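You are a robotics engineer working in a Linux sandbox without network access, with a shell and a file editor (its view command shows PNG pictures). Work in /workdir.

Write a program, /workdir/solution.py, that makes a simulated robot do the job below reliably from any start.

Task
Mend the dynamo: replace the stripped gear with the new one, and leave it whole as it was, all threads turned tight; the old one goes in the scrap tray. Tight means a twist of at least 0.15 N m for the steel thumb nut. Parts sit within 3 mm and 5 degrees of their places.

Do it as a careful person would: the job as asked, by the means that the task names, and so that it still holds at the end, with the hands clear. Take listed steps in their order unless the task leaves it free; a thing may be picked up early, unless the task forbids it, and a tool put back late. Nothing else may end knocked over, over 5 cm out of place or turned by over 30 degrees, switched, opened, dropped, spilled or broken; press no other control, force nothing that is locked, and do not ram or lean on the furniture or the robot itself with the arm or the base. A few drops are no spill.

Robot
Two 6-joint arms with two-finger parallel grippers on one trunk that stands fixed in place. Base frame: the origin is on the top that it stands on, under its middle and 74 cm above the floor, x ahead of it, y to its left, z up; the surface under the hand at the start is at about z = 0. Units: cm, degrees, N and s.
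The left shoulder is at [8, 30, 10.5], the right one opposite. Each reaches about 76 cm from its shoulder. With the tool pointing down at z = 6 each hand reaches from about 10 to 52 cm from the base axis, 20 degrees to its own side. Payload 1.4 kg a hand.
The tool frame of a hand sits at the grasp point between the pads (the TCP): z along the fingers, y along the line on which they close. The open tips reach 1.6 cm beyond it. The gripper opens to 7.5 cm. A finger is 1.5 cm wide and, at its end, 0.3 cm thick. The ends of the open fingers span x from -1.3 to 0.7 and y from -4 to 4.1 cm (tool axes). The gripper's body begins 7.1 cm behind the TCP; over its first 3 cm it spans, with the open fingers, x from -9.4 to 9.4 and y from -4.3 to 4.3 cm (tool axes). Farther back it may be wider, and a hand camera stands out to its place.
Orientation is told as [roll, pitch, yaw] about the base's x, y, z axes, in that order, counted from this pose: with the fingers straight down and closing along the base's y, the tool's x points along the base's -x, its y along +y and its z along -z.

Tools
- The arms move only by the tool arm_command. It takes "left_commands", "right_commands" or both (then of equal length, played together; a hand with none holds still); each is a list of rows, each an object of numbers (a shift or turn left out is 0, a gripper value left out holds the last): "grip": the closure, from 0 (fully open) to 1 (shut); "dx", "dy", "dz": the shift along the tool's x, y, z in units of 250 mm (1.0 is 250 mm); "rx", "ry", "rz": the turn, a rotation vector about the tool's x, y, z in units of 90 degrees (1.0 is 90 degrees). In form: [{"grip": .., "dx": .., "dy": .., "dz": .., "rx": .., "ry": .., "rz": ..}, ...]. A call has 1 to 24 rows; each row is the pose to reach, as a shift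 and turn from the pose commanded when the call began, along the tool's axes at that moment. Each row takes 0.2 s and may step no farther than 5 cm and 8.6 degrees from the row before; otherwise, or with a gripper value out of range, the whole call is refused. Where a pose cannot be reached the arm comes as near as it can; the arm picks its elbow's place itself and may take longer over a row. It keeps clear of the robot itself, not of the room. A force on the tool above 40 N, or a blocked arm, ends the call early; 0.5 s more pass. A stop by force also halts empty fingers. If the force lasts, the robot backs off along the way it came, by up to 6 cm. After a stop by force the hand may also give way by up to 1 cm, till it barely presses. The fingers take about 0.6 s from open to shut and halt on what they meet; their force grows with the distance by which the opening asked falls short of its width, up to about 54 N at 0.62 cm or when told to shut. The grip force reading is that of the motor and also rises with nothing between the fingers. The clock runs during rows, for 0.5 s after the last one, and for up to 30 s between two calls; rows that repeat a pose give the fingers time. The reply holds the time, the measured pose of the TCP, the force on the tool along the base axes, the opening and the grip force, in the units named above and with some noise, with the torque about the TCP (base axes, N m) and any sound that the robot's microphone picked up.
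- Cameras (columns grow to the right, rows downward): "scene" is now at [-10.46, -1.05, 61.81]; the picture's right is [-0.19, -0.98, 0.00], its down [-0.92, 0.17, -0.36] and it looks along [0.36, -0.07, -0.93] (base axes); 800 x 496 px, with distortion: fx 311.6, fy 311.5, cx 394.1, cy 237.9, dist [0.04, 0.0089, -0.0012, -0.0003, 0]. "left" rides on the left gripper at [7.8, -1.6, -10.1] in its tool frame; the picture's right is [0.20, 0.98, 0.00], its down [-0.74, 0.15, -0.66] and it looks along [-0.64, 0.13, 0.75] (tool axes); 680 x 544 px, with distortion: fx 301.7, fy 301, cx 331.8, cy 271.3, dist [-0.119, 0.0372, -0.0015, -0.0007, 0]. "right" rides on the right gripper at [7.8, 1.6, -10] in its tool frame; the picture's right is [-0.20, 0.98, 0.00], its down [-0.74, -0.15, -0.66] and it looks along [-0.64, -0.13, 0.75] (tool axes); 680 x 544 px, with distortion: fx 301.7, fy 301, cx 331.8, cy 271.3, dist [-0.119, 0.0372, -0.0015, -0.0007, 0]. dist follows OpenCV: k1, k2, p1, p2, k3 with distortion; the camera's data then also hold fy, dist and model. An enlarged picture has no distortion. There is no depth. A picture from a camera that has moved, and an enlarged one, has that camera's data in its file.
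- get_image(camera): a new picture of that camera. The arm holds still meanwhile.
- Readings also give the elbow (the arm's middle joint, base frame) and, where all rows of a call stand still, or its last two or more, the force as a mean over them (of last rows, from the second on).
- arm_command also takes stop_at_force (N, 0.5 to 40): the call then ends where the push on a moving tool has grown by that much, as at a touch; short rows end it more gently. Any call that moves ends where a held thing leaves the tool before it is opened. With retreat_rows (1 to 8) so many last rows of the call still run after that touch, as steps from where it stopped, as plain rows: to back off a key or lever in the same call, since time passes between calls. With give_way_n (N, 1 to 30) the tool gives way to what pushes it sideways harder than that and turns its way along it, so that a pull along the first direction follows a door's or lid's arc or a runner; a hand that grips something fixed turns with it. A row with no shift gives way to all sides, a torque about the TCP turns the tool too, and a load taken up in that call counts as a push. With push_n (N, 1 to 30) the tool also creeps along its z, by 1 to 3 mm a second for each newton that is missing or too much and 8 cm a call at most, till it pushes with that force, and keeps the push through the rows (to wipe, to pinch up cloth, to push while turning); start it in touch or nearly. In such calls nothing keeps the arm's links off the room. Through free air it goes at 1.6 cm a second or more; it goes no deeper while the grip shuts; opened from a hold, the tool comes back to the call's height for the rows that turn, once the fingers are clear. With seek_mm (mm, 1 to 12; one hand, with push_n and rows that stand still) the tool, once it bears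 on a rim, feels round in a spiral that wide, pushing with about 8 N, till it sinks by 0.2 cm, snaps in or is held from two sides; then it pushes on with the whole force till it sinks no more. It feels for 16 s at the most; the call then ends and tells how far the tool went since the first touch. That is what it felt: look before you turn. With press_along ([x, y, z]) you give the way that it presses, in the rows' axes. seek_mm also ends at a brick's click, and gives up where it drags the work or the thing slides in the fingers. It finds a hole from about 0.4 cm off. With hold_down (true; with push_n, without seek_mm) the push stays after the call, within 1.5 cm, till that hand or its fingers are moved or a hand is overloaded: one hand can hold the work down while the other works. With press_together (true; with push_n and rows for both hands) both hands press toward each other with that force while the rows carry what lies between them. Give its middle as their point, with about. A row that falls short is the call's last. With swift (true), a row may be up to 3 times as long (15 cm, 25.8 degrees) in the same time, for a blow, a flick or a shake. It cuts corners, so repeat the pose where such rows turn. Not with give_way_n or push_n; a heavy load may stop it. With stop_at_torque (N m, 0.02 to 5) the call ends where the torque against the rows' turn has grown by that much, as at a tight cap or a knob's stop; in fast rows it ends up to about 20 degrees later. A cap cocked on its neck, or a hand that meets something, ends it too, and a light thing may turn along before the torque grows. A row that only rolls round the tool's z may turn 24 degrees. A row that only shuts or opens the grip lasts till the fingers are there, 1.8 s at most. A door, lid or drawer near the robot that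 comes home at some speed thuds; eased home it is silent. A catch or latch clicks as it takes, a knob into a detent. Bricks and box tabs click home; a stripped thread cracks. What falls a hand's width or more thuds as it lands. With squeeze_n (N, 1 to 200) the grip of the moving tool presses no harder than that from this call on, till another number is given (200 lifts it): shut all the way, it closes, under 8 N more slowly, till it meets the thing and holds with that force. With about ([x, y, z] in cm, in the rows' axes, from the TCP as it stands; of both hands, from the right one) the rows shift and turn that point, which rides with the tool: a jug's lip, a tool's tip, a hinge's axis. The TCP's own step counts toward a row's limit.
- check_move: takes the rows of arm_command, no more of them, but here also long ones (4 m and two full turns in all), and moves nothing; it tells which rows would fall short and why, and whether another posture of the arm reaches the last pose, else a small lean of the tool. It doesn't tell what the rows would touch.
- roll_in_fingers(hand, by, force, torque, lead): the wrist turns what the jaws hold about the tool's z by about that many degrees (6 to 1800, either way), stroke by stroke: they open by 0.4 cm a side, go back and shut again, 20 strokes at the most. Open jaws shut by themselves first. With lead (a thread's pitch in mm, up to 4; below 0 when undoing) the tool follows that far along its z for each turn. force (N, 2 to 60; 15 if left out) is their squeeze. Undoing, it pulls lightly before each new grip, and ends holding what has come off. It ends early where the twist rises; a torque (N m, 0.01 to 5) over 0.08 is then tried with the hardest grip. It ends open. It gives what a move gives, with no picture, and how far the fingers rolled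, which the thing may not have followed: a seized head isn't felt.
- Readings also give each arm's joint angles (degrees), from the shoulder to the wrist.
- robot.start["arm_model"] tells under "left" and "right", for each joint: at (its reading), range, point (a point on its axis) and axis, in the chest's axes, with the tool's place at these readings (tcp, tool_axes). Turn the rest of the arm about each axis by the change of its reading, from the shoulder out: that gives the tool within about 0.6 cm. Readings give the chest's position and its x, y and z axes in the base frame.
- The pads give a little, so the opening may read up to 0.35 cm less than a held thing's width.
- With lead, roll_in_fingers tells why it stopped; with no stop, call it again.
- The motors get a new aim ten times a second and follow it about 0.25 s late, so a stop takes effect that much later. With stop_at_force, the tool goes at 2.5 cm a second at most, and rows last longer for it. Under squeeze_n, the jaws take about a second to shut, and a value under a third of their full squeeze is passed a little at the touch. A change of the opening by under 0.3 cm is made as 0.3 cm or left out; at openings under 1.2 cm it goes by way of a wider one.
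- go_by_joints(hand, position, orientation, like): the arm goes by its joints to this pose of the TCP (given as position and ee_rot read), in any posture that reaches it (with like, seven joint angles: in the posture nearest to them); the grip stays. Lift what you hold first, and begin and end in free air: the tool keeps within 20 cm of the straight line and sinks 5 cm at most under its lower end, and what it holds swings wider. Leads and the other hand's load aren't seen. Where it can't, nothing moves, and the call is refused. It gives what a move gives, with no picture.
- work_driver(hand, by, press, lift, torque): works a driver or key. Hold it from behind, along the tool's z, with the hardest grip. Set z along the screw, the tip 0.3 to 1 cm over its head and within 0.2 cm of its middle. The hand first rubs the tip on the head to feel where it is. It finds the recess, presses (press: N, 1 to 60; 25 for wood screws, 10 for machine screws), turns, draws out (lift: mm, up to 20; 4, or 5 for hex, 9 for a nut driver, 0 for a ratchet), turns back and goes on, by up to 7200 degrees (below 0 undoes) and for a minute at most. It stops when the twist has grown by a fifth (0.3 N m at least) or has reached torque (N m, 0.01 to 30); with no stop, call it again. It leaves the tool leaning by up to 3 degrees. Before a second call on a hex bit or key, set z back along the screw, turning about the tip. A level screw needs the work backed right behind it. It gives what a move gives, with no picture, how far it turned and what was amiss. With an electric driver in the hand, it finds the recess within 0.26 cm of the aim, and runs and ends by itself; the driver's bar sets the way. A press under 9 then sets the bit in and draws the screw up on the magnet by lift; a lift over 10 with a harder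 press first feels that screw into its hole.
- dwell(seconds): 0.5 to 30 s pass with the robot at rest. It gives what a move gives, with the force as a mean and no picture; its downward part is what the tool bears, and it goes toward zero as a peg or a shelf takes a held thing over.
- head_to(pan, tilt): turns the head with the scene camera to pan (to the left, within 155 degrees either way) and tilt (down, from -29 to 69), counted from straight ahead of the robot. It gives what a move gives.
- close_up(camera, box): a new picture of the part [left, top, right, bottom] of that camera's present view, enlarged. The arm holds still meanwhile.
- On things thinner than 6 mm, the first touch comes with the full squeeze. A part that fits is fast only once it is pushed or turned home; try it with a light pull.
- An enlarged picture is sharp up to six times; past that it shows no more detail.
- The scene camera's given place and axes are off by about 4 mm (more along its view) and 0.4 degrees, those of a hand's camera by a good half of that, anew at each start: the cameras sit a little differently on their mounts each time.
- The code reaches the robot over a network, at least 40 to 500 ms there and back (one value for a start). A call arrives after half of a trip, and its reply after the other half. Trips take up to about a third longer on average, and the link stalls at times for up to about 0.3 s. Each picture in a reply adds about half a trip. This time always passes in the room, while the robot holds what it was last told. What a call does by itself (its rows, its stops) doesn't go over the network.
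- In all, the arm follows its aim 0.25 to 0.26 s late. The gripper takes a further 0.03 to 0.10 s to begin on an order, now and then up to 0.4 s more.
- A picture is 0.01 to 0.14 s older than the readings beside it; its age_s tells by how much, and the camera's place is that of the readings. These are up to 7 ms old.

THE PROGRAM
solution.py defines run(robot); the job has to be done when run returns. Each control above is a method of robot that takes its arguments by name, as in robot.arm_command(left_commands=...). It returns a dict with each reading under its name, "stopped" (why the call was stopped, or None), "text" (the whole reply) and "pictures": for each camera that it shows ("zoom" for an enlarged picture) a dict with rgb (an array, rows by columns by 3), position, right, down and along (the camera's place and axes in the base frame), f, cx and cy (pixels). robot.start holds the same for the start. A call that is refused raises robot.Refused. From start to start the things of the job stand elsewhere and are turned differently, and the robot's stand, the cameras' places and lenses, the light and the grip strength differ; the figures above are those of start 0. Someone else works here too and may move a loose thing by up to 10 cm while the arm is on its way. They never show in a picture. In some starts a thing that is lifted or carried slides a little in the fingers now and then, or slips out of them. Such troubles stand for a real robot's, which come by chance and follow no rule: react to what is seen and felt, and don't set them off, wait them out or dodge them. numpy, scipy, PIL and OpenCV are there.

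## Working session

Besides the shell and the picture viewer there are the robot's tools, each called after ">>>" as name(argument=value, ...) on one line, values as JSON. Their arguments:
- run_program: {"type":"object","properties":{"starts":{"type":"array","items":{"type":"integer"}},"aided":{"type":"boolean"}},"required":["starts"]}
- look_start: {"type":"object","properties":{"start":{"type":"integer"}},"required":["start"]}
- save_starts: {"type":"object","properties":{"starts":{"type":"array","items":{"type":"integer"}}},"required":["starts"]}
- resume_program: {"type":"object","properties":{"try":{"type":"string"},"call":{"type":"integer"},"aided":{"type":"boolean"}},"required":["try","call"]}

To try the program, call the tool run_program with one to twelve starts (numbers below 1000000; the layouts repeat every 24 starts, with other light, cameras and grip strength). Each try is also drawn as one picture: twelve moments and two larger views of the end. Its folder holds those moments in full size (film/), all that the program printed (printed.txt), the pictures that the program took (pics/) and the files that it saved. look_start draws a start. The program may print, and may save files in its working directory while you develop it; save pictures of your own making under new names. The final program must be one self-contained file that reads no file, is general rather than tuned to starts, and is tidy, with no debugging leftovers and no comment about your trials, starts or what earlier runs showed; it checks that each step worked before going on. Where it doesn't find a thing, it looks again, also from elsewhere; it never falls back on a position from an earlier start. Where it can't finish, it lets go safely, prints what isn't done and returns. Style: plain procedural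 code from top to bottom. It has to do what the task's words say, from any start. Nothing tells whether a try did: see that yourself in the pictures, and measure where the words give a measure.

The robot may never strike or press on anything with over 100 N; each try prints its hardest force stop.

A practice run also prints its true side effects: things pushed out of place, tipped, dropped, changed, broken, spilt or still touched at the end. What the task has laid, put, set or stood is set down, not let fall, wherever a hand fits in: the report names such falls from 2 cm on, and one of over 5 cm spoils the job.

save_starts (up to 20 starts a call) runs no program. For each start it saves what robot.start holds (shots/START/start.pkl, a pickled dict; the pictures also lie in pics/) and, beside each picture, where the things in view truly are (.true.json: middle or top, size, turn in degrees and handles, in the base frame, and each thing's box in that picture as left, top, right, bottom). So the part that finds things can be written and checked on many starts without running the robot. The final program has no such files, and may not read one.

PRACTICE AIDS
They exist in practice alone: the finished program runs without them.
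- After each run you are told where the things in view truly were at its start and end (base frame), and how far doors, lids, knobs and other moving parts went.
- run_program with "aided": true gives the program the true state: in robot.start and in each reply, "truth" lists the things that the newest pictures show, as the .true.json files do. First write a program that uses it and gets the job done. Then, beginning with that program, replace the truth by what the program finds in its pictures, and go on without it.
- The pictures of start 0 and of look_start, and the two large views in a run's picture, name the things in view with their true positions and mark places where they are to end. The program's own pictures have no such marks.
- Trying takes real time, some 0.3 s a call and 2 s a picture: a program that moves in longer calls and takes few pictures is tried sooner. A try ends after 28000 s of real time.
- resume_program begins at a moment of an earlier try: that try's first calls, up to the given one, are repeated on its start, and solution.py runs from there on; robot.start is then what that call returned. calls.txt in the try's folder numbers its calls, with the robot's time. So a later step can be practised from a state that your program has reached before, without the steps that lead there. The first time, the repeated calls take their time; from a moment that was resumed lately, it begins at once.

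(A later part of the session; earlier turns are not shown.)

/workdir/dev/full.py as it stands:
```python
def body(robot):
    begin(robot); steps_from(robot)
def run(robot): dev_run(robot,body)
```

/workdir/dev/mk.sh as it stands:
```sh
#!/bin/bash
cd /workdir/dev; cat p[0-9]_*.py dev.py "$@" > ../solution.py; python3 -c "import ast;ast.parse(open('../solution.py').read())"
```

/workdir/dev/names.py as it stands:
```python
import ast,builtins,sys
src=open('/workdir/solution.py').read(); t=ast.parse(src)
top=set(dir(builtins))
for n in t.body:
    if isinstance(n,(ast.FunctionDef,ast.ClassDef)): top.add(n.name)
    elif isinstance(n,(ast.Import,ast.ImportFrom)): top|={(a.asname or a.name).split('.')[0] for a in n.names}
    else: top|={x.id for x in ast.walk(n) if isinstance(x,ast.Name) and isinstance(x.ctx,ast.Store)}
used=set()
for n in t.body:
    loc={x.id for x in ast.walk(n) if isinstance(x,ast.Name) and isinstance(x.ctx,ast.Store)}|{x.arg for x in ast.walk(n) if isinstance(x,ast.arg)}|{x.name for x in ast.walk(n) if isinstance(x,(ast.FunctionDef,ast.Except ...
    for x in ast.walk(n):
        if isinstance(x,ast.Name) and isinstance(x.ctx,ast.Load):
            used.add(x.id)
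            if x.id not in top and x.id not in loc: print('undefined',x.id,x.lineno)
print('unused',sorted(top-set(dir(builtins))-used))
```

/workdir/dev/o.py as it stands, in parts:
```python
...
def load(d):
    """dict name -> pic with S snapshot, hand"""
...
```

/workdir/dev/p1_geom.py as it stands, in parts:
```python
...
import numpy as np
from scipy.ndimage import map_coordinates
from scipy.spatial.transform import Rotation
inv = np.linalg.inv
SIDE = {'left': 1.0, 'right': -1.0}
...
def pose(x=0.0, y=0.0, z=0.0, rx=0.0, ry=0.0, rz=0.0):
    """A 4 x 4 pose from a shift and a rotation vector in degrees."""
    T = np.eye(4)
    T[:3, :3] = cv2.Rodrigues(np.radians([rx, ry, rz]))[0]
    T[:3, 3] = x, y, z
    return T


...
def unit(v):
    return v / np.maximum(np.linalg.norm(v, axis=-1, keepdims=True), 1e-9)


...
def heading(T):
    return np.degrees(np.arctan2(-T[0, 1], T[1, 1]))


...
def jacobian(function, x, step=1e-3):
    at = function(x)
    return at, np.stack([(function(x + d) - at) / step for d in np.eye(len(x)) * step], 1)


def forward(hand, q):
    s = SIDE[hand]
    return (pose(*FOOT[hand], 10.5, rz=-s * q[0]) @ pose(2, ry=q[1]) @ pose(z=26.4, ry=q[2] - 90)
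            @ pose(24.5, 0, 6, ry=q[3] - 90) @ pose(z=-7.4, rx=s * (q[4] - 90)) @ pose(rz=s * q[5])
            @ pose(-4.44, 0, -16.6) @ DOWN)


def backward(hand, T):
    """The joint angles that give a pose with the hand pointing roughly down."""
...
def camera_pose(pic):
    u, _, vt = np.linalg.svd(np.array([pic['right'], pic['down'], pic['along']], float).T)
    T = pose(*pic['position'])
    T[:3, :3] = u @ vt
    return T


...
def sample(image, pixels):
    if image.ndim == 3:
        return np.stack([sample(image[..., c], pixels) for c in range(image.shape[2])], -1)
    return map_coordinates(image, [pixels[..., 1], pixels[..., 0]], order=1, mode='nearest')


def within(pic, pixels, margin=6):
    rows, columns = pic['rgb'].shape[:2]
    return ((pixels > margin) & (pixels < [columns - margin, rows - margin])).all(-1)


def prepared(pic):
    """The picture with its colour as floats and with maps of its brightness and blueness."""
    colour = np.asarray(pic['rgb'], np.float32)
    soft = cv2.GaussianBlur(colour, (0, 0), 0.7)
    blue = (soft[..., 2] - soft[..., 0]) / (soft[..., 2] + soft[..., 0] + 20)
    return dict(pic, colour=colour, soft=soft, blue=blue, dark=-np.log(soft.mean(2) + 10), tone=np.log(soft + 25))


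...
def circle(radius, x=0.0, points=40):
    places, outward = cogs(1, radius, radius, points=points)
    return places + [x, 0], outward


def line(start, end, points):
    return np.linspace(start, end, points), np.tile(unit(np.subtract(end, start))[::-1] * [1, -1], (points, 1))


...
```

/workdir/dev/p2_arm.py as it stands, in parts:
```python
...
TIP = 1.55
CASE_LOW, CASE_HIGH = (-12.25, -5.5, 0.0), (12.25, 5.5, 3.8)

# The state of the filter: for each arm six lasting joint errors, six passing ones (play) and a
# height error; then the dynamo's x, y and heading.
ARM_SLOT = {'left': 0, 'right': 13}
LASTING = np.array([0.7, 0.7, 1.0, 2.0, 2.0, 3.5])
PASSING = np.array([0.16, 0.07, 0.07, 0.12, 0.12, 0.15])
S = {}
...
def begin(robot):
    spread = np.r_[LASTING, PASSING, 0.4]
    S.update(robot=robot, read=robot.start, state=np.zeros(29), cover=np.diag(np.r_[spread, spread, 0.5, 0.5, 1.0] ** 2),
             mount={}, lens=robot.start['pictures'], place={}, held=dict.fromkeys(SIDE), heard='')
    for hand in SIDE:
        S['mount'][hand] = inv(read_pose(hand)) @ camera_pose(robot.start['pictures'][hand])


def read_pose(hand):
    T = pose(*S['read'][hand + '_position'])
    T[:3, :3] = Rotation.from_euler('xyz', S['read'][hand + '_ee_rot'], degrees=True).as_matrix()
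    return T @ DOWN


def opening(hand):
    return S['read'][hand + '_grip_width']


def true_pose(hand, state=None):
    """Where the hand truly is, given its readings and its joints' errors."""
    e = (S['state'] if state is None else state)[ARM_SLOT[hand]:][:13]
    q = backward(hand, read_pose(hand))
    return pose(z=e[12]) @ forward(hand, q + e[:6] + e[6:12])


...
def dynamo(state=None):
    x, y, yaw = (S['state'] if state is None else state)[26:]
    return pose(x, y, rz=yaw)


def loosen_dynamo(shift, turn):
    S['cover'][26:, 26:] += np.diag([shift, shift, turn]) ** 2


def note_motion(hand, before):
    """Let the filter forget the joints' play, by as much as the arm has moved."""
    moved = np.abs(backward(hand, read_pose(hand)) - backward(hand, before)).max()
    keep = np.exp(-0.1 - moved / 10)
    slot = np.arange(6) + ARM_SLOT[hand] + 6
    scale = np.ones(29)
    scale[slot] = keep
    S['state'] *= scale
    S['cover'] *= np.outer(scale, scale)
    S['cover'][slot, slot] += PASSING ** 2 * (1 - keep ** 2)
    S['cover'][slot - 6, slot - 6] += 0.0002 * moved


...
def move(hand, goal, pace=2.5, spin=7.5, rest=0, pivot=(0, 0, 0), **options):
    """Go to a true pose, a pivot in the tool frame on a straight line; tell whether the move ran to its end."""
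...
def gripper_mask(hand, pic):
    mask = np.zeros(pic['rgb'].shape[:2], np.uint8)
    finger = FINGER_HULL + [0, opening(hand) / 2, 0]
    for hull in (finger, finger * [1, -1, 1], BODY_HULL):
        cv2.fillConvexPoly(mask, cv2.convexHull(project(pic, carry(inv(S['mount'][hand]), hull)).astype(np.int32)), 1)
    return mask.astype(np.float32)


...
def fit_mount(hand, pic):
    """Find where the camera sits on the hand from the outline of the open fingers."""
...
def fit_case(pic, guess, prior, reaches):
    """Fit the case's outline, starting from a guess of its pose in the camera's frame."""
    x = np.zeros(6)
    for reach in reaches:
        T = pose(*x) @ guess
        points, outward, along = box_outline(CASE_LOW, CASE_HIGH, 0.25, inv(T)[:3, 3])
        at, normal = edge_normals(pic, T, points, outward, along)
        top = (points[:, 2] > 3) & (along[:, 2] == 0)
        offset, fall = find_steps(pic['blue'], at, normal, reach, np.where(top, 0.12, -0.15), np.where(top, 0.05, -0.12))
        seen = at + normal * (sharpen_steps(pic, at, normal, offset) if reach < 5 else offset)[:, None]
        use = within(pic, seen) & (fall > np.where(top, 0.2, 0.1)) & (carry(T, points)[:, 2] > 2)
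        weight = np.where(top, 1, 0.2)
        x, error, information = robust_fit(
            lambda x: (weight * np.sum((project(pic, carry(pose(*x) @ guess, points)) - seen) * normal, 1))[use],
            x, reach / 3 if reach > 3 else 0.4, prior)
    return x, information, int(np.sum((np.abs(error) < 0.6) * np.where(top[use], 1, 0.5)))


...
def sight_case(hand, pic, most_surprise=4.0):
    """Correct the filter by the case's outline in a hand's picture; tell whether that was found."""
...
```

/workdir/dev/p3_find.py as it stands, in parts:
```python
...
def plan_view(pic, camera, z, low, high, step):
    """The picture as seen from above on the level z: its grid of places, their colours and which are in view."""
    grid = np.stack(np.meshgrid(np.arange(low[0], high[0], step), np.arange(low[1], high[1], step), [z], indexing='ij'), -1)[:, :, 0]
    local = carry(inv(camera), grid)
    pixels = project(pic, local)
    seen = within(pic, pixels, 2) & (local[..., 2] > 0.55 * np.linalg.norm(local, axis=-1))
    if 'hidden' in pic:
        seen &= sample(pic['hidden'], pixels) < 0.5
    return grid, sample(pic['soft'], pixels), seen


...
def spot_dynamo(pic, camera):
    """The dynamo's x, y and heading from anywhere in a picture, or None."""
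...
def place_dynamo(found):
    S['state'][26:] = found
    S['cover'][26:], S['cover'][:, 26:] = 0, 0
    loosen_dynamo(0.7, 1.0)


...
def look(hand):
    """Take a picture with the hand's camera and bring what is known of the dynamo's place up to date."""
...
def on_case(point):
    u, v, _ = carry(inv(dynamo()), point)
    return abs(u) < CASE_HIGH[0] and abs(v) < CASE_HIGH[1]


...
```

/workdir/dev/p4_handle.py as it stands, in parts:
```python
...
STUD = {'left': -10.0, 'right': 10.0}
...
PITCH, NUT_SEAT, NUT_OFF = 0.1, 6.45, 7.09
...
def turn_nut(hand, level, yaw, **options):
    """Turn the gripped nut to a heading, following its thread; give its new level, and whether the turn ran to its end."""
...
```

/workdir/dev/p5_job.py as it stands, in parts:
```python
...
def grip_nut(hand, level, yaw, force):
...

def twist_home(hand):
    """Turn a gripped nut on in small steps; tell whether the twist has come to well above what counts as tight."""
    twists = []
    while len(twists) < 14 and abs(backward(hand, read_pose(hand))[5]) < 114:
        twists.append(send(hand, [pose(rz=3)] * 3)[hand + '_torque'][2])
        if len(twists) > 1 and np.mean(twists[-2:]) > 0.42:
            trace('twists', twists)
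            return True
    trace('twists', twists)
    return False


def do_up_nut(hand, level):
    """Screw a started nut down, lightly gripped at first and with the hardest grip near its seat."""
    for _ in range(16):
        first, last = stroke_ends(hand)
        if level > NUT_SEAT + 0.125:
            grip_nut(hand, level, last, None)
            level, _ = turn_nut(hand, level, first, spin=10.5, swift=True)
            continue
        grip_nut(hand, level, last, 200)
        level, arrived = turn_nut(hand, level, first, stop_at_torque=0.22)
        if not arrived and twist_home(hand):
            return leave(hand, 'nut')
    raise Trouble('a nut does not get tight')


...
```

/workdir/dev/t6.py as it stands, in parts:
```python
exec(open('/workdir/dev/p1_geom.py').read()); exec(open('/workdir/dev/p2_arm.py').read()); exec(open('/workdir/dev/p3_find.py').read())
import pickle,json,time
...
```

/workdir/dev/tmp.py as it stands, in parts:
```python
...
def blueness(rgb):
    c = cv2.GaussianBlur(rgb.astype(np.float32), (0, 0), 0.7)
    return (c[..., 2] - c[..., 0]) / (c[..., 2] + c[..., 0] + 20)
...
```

View /tmp/a.png

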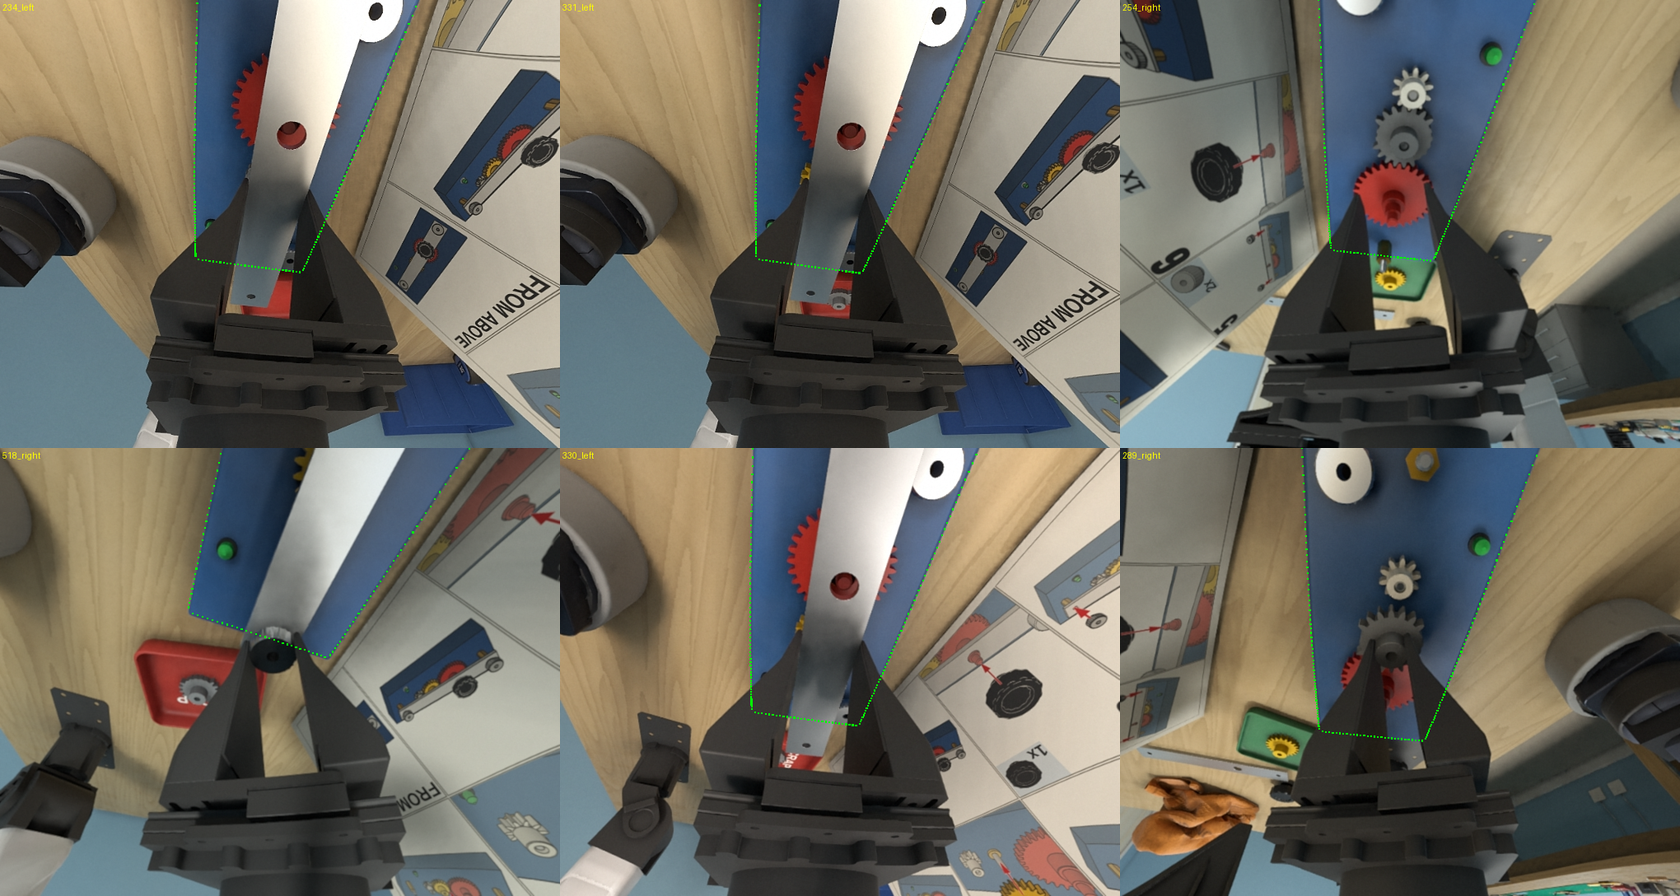

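```bash
cd /workdir/dev; python3 - <<'E'
import pickle,numpy as np
R=pickle.load(open('/tmp/R2.pkl','rb'))
A=[(round(r[3]/r[2],2),r[0],r[1],int(r[2])) for r in R if r[2]>=28 and 'start5' not in r[0]]
print(sorted(A)[:12],len(A))
E
mkdir -p old/v026; cp p[0-9]_*.py o.py dev.py old/v026/
python3 - <<'E'
import re
def sub(f,a,b,n=1):
    s=open(f).read(); assert s.count(a)>=1,(f,a); 
    if n==1: assert s.count(a)==1,(f,a,s.count(a))
    open(f,'w').write(s.replace(a,b))
f='p2_arm.py'
sub('p1_geom.py','from scipy.ndimage import','from scipy.linalg import block_diag\nfrom scipy.ndimage import')
sub(f,'''# The state of the filter: for each arm six lasting joint errors, six passing ones (play) and a
# height error; then the dynamo's x, y and heading.
ARM_SLOT = {'left': 0, 'right': 13}
LASTING = np.array([0.7, 0.7, 1.0, 2.0, 2.0, 3.5])
''','''# The state of the filter: for each arm six lasting joint errors, six passing ones (play) and a
# shift; then the dynamo's x, y and heading.
ARM_SLOT = {'left': 0, 'right': 15}
LASTING = np.array([0.6, 0.8, 0.7, 2.8, 2.0, 2.8])
''')
sub(f,'''    spread = np.r_[LASTING, PASSING, 0.4]
    S.update(robot=robot, read=robot.start, state=np.zeros(29), cover=np.diag(np.r_[spread, spread, 0.5, 0.5, 1.0] ** 2),
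             mount={}, lens=robot.start['pictures'], place={}, held=dict.fromkeys(SIDE), heard='')
    for hand in SIDE:
        S['mount'][hand] = inv(read_pose(hand)) @ camera_pose(robot.start['pictures'][hand])
''','''    S.update(robot=robot, read=robot.start, state=np.zeros(33), mount={}, lens=robot.start['pictures'], place={},
             held=dict.fromkeys(SIDE), heard='')
    S['cover'] = block_diag(arm_cover('left'), arm_cover('right'), np.eye(3))
    for hand in SIDE:
        S['mount'][hand] = inv(read_pose(hand)) @ camera_pose(robot.start['pictures'][hand])


def arm_cover(hand):
    """The covariance of an arm's errors: where the hand stands at first, they tilt it but hardly shift it."""
    mix = np.eye(15)
    mix[12:, :6] = -jacobian(lambda q: forward(hand, q)[:3, 3], backward(hand, read_pose(hand)))[1]
    return mix @ np.diag(np.r_[LASTING, PASSING, 0.5, 0.5, 0.4] ** 2) @ mix.T
''')
sub(f,'''[ARM_SLOT[hand]:][:13]
    q = backward(hand, read_pose(hand))
    return pose(z=e[12]) @''','''[ARM_SLOT[hand]:]
    q = backward(hand, read_pose(hand))
    return pose(*e[12:15]) @''')
sub(f,'''[ARM_SLOT[hand]:][:13]
    return backward(hand, pose(z=-e[12]) @ T)''','''[ARM_SLOT[hand]:]
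    return backward(hand, pose(*-e[12:15]) @ T)''')
sub(f,'[26:]','[-3:]'); sub(f,'[26:, 26:]','[-3:, -3:]'); sub(f,'np.ones(29)',"np.ones_like(S['state'])")
sub('p3_find.py',"S['state'][26:] = found\n    S['cover'][26:], S['cover'][:, 26:] = 0, 0","S['state'][-3:] = found\n    S['cover'][-3:], S['cover'][:, -3:] = 0, 0")
sub(f,'''    return x, information, int(np.sum((np.abs(error) < 0.6) * np.where(top[use], 1, 0.5)))
''','''    ends = along[:, 1] == 1
    ends_in_view = np.sum(ends & within(pic, at) & (sample(pic['hidden'], at) < 0.5))
    ends_missed = ends_in_view >= 28 and np.sum(ends & use) < 0.2 * ends_in_view
    return x, information, 0 if ends_missed else int(np.sum((np.abs(error) < 0.6) * np.where(top[use], 1, 0.5)))
''')
sub(f,'''    """Fit the case's outline, starting from a guess of its pose in the camera's frame."""''','''    """Fit the case's outline from a guess of its pose in the camera's frame; give the step from that guess,
    the information in it and the number of points that fit."""''')
sub('p1_geom.py','''    """The picture with its colour as floats and with maps of its brightness and blueness."""''','''    """The picture with its colour as floats and with maps of its blueness, darkness, tone and hidden parts."""''')
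sub('p1_geom.py','''dark=-np.log(soft.mean(2) + 10), tone=np.log(soft + 25))''','''dark=-np.log(soft.mean(2) + 10), tone=np.log(soft + 25),
                hidden=np.zeros_like(blue))''')
sub('p3_find.py','''    if 'hidden' in pic:
        seen &= sample(pic['hidden'], pixels) < 0.5
    return grid, sample(pic['soft'], pixels), seen''','''    return grid, sample(pic['soft'], pixels), seen & (sample(pic['hidden'], pixels) < 0.5)''')
E
cat >> o.py <<'E'
def upgrade(s):
    """old 29-state snapshot -> 33"""
    if len(s['state'])==29:
        M=np.zeros((33,29)); idx=list(range(12))+[14]+list(range(15,27))+[29]+[30,31,32]
        M[idx,range(29)]=1; s['state']=M@s['state']; s['cover']=M@s['cover']@M.T
_use=use
def use(p):
    upgrade(p['S']); return _use(p)
E
cat > t29.py <<'E'
# replay the filter over a logged run with the present code
exec(open('o.py').read())
import sys
from multiprocessing import Pool
OUT=[]
def trace(*a): OUT.append(' '.join(map(str,a)))
class Rb: pass
def work(d):
    OUT.clear()
    P=load(d); L=pickle.load(open(f'/workdir/runs/{d}/log.pkl','rb')); byc={p['call']:p for p in P.values()}
    k=int(d.split('start')[1]); rb=Rb(); st=dict(L[0][2]); st['pictures']={c:dict(p,rgb=np.array(Image.open(f'/workdir/runs/{d}/pics/000_{c}.png').convert('RGB'))) for c,p in st['pics'].items()}; rb.start=st
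    S.clear(); begin(rb); pic=prepared(st['pictures']['scene']); place_dynamo(spot_dynamo(pic,camera_pose(pic)))
    res=[]; seen=set(); prev=None
    for i,(name,kw,e) in enumerate(L[1:],1):
        if i>int(sys.argv[1]): break
        if name=='arm_command':
            h='left' if 'left_commands' in kw else 'right'; b=read_pose(h); S['read']=e; note_motion(h,b)
            if S['read'][h+'_finger_force']>10 and len(kw[h+'_commands'])>12 and abs(opening(h)-2.44)<.2: loosen_dynamo(0.05,0.25)
        elif name=='get_image' and kw['camera'] in SIDE:
            p=byc[i]; h=p['hand']; pic=prepared(dict(p,rgb=np.array(Image.open(p['file']).convert('RGB')))); pic['hidden']=gripper_mask(h,pic)
            if h not in seen: seen.add(h); fit_mount(h,pic); continue
            ok=sight_case(h,pic); how=''
            near=np.linalg.norm(true_pose(h)[:2,3]-dynamo()[:2,3])<11.5 and on_case(true_pose(h)[:3,3])
            if not ok and near:
                for sh,tu in ((0.3,1.5),(1.5,6.0)):
                    loosen_dynamo(sh,tu); how+='L'
                    if sight_case(h,pic,8.0): ok=True; break
            t=[t for t in e['truth'] if t['name']=='dynamo case']
            if near and t: res.append((i,h[0],ok,how,S['state'][-3:]-[*t[0]['centre'][:2],t[0]['yaw']]))
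    E=np.array([r[4] for r in res])
    return f"{d} n {len(res)} first {E[0].round(1)} max {np.abs(E[2:]).max(0).round(1)} last {E[-1].round(1)} loosened {[(r[0],r[1],r[3],r[2]) for r in res if r[3]]}"
if __name__=='__main__':
    ds=[d.split('/')[-1] for d in sorted(glob.glob('/workdir/runs/'+sys.argv[2]))]
    with Pool(2) as pool:
        for s in pool.map(work,ds): print(s[:330])
E
time OMP_NUM_THREADS=1 python3 t29.py 600 '02[456]_*'
```

```text
[(np.float64(0.26), '026_start16', '135_right', 43), (np.float64(0.32), '026_start16', '476_right', 60), (np.float64(0.35), '026_start16', '139_right', 60), (np.float64(0.42), '024_start14', '138_right', 60), (np.float64(0.45), '026_start15', '283_right', 53), (np.float64(0.46), '024_start4', '437_left', 28), (np.float64(0.46), '024_start9', '217_right', 28), (np.float64(0.47), '024_start9', '483_right', 30), (np.float64(0.47), '024_start9', '497_right', 30), (np.float64(0.47), '024_start9', '505_right', 30), (np.float64(0.48), '024_start4', '427_left', 29), (np.float64(0.48), '024_start4', '446_left', 29)] 778multiprocessing.pool.RemoteTraceback: 
"""
Traceback (most recent call last):
  File "/workdir/dev/t29.py", line 10, in work
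    P=load(d); L=pickle.load(open(f'/workdir/runs/{d}/log.pkl','rb')); byc={p['call']:p for p in P.values()}
  File "<string>", line 10, in load
FileNotFoundError: [Errno 2] No such file or directory: '/workdir/runs/025_start2/log.pkl'
"""

The above exception was the direct cause of the following exception:

Traceback (most recent call last):
  File "/workdir/dev/t29.py", line 35, in <module>
    for s in pool.map(work,ds): print(s[:330])
             ~~~~~~~~^^^^^^^^^
FileNotFoundError: [Errno 2] No such file or directory: '/workdir/runs/025_start2/log.pkl'

real	1m3.903s
user	2m2.146s
sys	0m1.184s
```

```bash
cd /workdir/dev; sed -i "s|ds=\[d.split('/')\[-1\] for d in sorted(glob.glob('/workdir/runs/'+sys.argv\[2\]))\]|ds=[d.split('/')[-2] for d in sorted(glob.glob('/workdir/runs/'+sys.argv[2]+'/log.pkl'))]|" t29.py; time OMP_NUM_THREADS=1 python3 t29.py 600 '02[456]_*'
```

```text
024_start1 n 111 first [ 0.2 -0.2  0.2] max [0.6 0.4 1.3] last [ 0.3  0.  -0.6] loosened [(439, 'r', 'L', True)]
024_start14 n 115 first [-0.2 -0.1  0. ] max [0.4 0.3 1.1] last [-0.   0.3 -0.5] loosened [(469, 'r', 'L', True)]
024_start4 n 127 first [ 0.1 -0.1 -0.4] max [0.4 0.3 1.4] last [ 0.1 -0.   0.1] loosened [(437, 'l', 'L', True), (489, 'r', 'L', True)]
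024_start9 n 109 first [ 0.2 -0.3  0.3] max [0.2 0.4 0.8] last [-0.  -0.2 -0.2] loosened [(450, 'r', 'L', True)]
025_start0 n 6 first [ 0.2 -0.3 -0.7] max [0.3 0.  0.4] last [0.3 0.  0.4] loosened []
025_start10 n 105 first [-0.   0.4  0.9] max [0.3 0.5 0.9] last [ 0.   0.3 -0.2] loosened [(334, 'l', 'L', True), (428, 'r', 'L', True)]
025_start11 n 6 first [ 0.1  0.4 -0.2] max [0.2 0.5 0.8] last [0.2 0.4 0.8] loosened []
025_start12 n 118 first [ 0.  -0.   0.2] max [0.2 0.2 1.1] last [-0.1  0.1 -0.4] loosened [(457, 'r', 'L', True)]
025_start13 n 109 first [ 0.5 -0.2  0.4] max [0.7 0.5 2. ] last [ 0.4 -0.1 -0.2] loosened [(439, 'r', 'L', True)]
025_start15 n 6 first [ 0.4  0.2 -0.6] max [0.3 0.2 0.1] last [ 0.3  0.2 -0.1] loosened []
025_start3 n 109 first [ 0.3 -0.2  0.4] max [0.2 0.5 0.9] last [ 0.2 -0.2 -0. ] loosened []
025_start6 n 119 first [ 0.1 -0.3 -0.1] max [0.3 0.4 1.5] last [-0.   0.1 -0.2] loosened [(444, 'r', 'L', True)]
025_start7 n 110 first [ 0.5 -0.5 -0. ] max [0.4 0.6 1.6] last [ 0.  -0.3  0.2] loosened [(426, 'r', 'L', True)]
025_start8 n 118 first [-0.1 -0.4 -0.3] max [0.3 0.5 0.8] last [0.1 0.1 0.4] loosened [(318, 'l', 'L', True), (434, 'l', 'L', True), (470, 'r', 'L', True)]
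026_start0 n 105 first [ 0.2 -0.3 -0.7] max [0.3 0.3 1. ] last [-0.   0.1  0.2] loosened [(327, 'l', 'L', True), (427, 'r', 'L', True)]
026_start11 n 102 first [ 0.1  0.4 -0.2] max [0.5 0.5 0.9] last [ 0.4  0.2 -0.9] loosened [(426, 'r', 'L', True)]
026_start15 n 116 first [ 0.3  0.2 -0.6] max [0.4 0.3 0.9] last [ 0.4  0.2 -0.5] loosened [(486, 'r', 'L', True)]
026_start16 n 111 first [0.4 0.1 0.1] max [0.5 0.3 1.1] last [ 0.2  0.1 -0.6] loosened [(344, 'l', 'L', True), (433, 'r', 'L', True)]
026_start17 n 107 first [ 0.2 -0.2 -0.6] max [0.2 0.2 1.3] last [ 0.1 -0.1 -0.1] loosened [(424, 'r', 'L', True)]
026_start18 n 114 first [ 0.  -0.1 -0.4] max [0.3 0.4 1.1] last [ 0.   0.1 -0. ] loosened [(439, 'r', 'L', True)]
026_start19 n 115 first [0.2 0.1 0.5] max [0.2 0.4 0.8] last [0.2 0.2 0. ] loosened [(127, 'r', 'L', True), (359, 'l', 'L', True)]
026_start2 n 105 first [-0.3  0.1 -0. ] max [0.3 0.3 0.9] last [-0.   0.1 -0.1] loosened []
026_start5 n 27 first [0.1 0.5 0. ] max [0.2 0.4 0.9] last [0.  0.2 0.7] loosened []
real	1m20.130s
user	2m32.338s
sys	0m0.921s
```

```bash
cd /workdir/dev; python3 - <<'E'
def sub(f,a,b):
    s=open(f).read(); assert s.count(a)==1,(f,a,s.count(a)); open(f,'w').write(s.replace(a,b))
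sub('p2_arm.py','0.2 * ends_in_view','0.15 * ends_in_view')
sub('p2_arm.py','''CASE_LOW, CASE_HIGH =''','''# The outlines of the trunk's foot and of the near end of the left arm's plate.
ROBOT_FEET = np.vstack([circle(5.2)[0], line((2.4, 20), (9.6, 20), 20)[0], line((9.6, 20), (9.6, 30), 20)[0]])
CASE_LOW, CASE_HIGH =''')
sub('p5_job.py','''def twist_home(hand):''','''def draw_clear(hand):
    """Draw this end of the case by its gripped nut a little away, where it stands close to a foot of the robot."""
    feet = (ROBOT_FEET - dynamo()[:2, 3]) @ dynamo()[:2, :2]
    feet, core = feet[feet[:, 0] * STUD[hand] > 0], np.array(CASE_HIGH[:2]) - 1
    gap = min(np.clip(feet, -core, core) - feet, key=np.linalg.norm, default=core)
    trace('room', round(np.linalg.norm(gap) - 1, 2))
    if np.linalg.norm(gap) < 2.1:
        move(hand, pose(*dynamo()[:2, :2] @ (2.5 * unit(gap) - gap)) @ true_pose(hand), pace=0.15)
        loosen_dynamo(0.6, 3)
        look(hand)


def twist_home(hand):''')
sub('p5_job.py','''            grip_nut(hand, level, last, None)
            level, _ = turn_nut(hand, level, first, spin=10.5, swift=True)
''','''            grip_nut(hand, level, last, None)
            if level < NUT_SEAT + 0.3:
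                draw_clear(hand)
            level, _ = turn_nut(hand, level, first, spin=10.5, swift=True)
''')
E
cat > t30.py <<'E'
exec(open('o.py').read())
for k in range(20):
    t=[t for t in json.load(open(glob.glob(f'/workdir/shots/{k}/pics/*scene.true.json')[0])) if t['name']=='dynamo case'][0] if isinstance(json.load(open(glob.glob(f'/workdir/shots/{k}/pics/*scene.true.json')[0])),list) else None
    D=pose(*t['centre'][:2],rz=t['yaw']); out=[]
    for u in (-1,1):
        feet = (ROBOT_FEET - D[:2, 3]) @ D[:2, :2]
        feet, core = feet[feet[:, 0] * u > 0], np.array(CASE_HIGH[:2]) - 1
        gap = min(np.clip(feet, -core, core) - feet, key=np.linalg.norm, default=core); out+=[round(np.linalg.norm(gap)-1,1),(D[:2,:2]@unit(gap)).round(1)]
    print(k,t['centre'],t['yaw'],*out)
E
python3 t30.py
```

```text
Traceback (most recent call last):
  File "/workdir/dev/t30.py", line 4, in <module>
    D=pose(*t['centre'][:2],rz=t['yaw']); out=[]
            ~^^^^^^^^^^
TypeError: 'NoneType' object is not subscriptable
```

```bash
cd /workdir/dev; python3 -c "
import json,glob
d=json.load(open(glob.glob('/workdir/shots/0/pics/*scene.true.json')[0])); print(type(d), list(d)[:5])"; sed -i "s|^    t=\[t for t in json.*|    j=json.load(open(glob.glob(f'/workdir/shots/{k}/pics/*scene.true.json')[0])); t=[t for v in j.values() if isinstance(v,list) for t in v if isinstance(t,dict) and t.get('name')=='dynamo case'][0]|" t30.py; python3 t30.py
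```

```text
<class 'dict'> ['time_s', 'things']
0 [19.1, 4.2, 3.6] -77.0 5.4 [ 0.4 -0.9] 8.9 [1.  0.2]
1 [20.4, 4.7, 3.6] -101.0 8.2 [ 0.9 -0.4] 8.4 [ 1.  -0.2]
2 [17.8, 4.3, 3.6] -81.0 4.7 [ 0.4 -0.9] 7.6 [1.  0.2]
3 [17.7, 8.6, 3.6] -104.0 5.1 [ 1.  -0.2] 4.5 [ 1.  -0.1]
4 [18.5, 7.4, 3.6] -67.0 2.8 [ 0.4 -0.9] 9.3 [0.9 0.4]
5 [18.4, 9.3, 3.6] -77.0 1.0 [ 0.9 -0.4] 9.3 [1.  0.2]
6 [21.3, 10.0, 3.6] -83.0 4.9 [1. 0.] 11.7 [1.  0.1]
7 [18.4, 7.0, 3.6] -83.0 2.8 [ 0.8 -0.6] 8.4 [1.  0.1]
8 [16.3, 10.3, 3.6] -98.0 2.5 [ 1.  -0.1] 4.1 [1. 0.]
9 [19.2, 5.2, 3.6] -110.0 8.6 [ 0.9 -0.3] 5.6 [ 1.  -0.3]
10 [15.4, 5.3, 3.6] -72.0 3.5 [ 0.3 -1. ] 5.6 [1.  0.3]
11 [15.2, 6.7, 3.6] -93.0 1.5 [ 0.7 -0.7] 4.1 [ 1.  -0.1]
12 [19.4, 9.1, 3.6] -79.0 2.3 [ 1.  -0.2] 10.1 [1.  0.2]
13 [21.1, 6.0, 3.6] -82.0 5.5 [ 0.8 -0.5] 11.0 [1.  0.1]
14 [22.9, 10.3, 3.6] -90.0 7.8 [1. 0.] 12.2 [1. 0.]
15 [14.6, 8.0, 3.6] -93.0 0.2 [ 0.9 -0.4] 3.5 [ 1.  -0.1]
16 [19.1, 6.8, 3.6] -76.0 3.1 [ 0.6 -0.8] 9.5 [1.  0.2]
17 [19.2, 7.2, 3.6] -84.0 3.5 [ 0.9 -0.5] 9.1 [1.  0.1]
18 [20.0, 9.0, 3.6] -97.0 6.2 [ 1.  -0.1] 8.1 [ 1.  -0.1]
19 [12.7, 5.7, 3.6] -91.0 2.0 [-0. -1.] 1.9 [ 1. -0.]
```

```bash
cd /workdir/dev; ./mk.sh full.py; python3 names.py
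```

```text
undefined DBG 680
unused ['os', 'restore', 'restore_log', 'run', 'truth', 'zoom_at']
```

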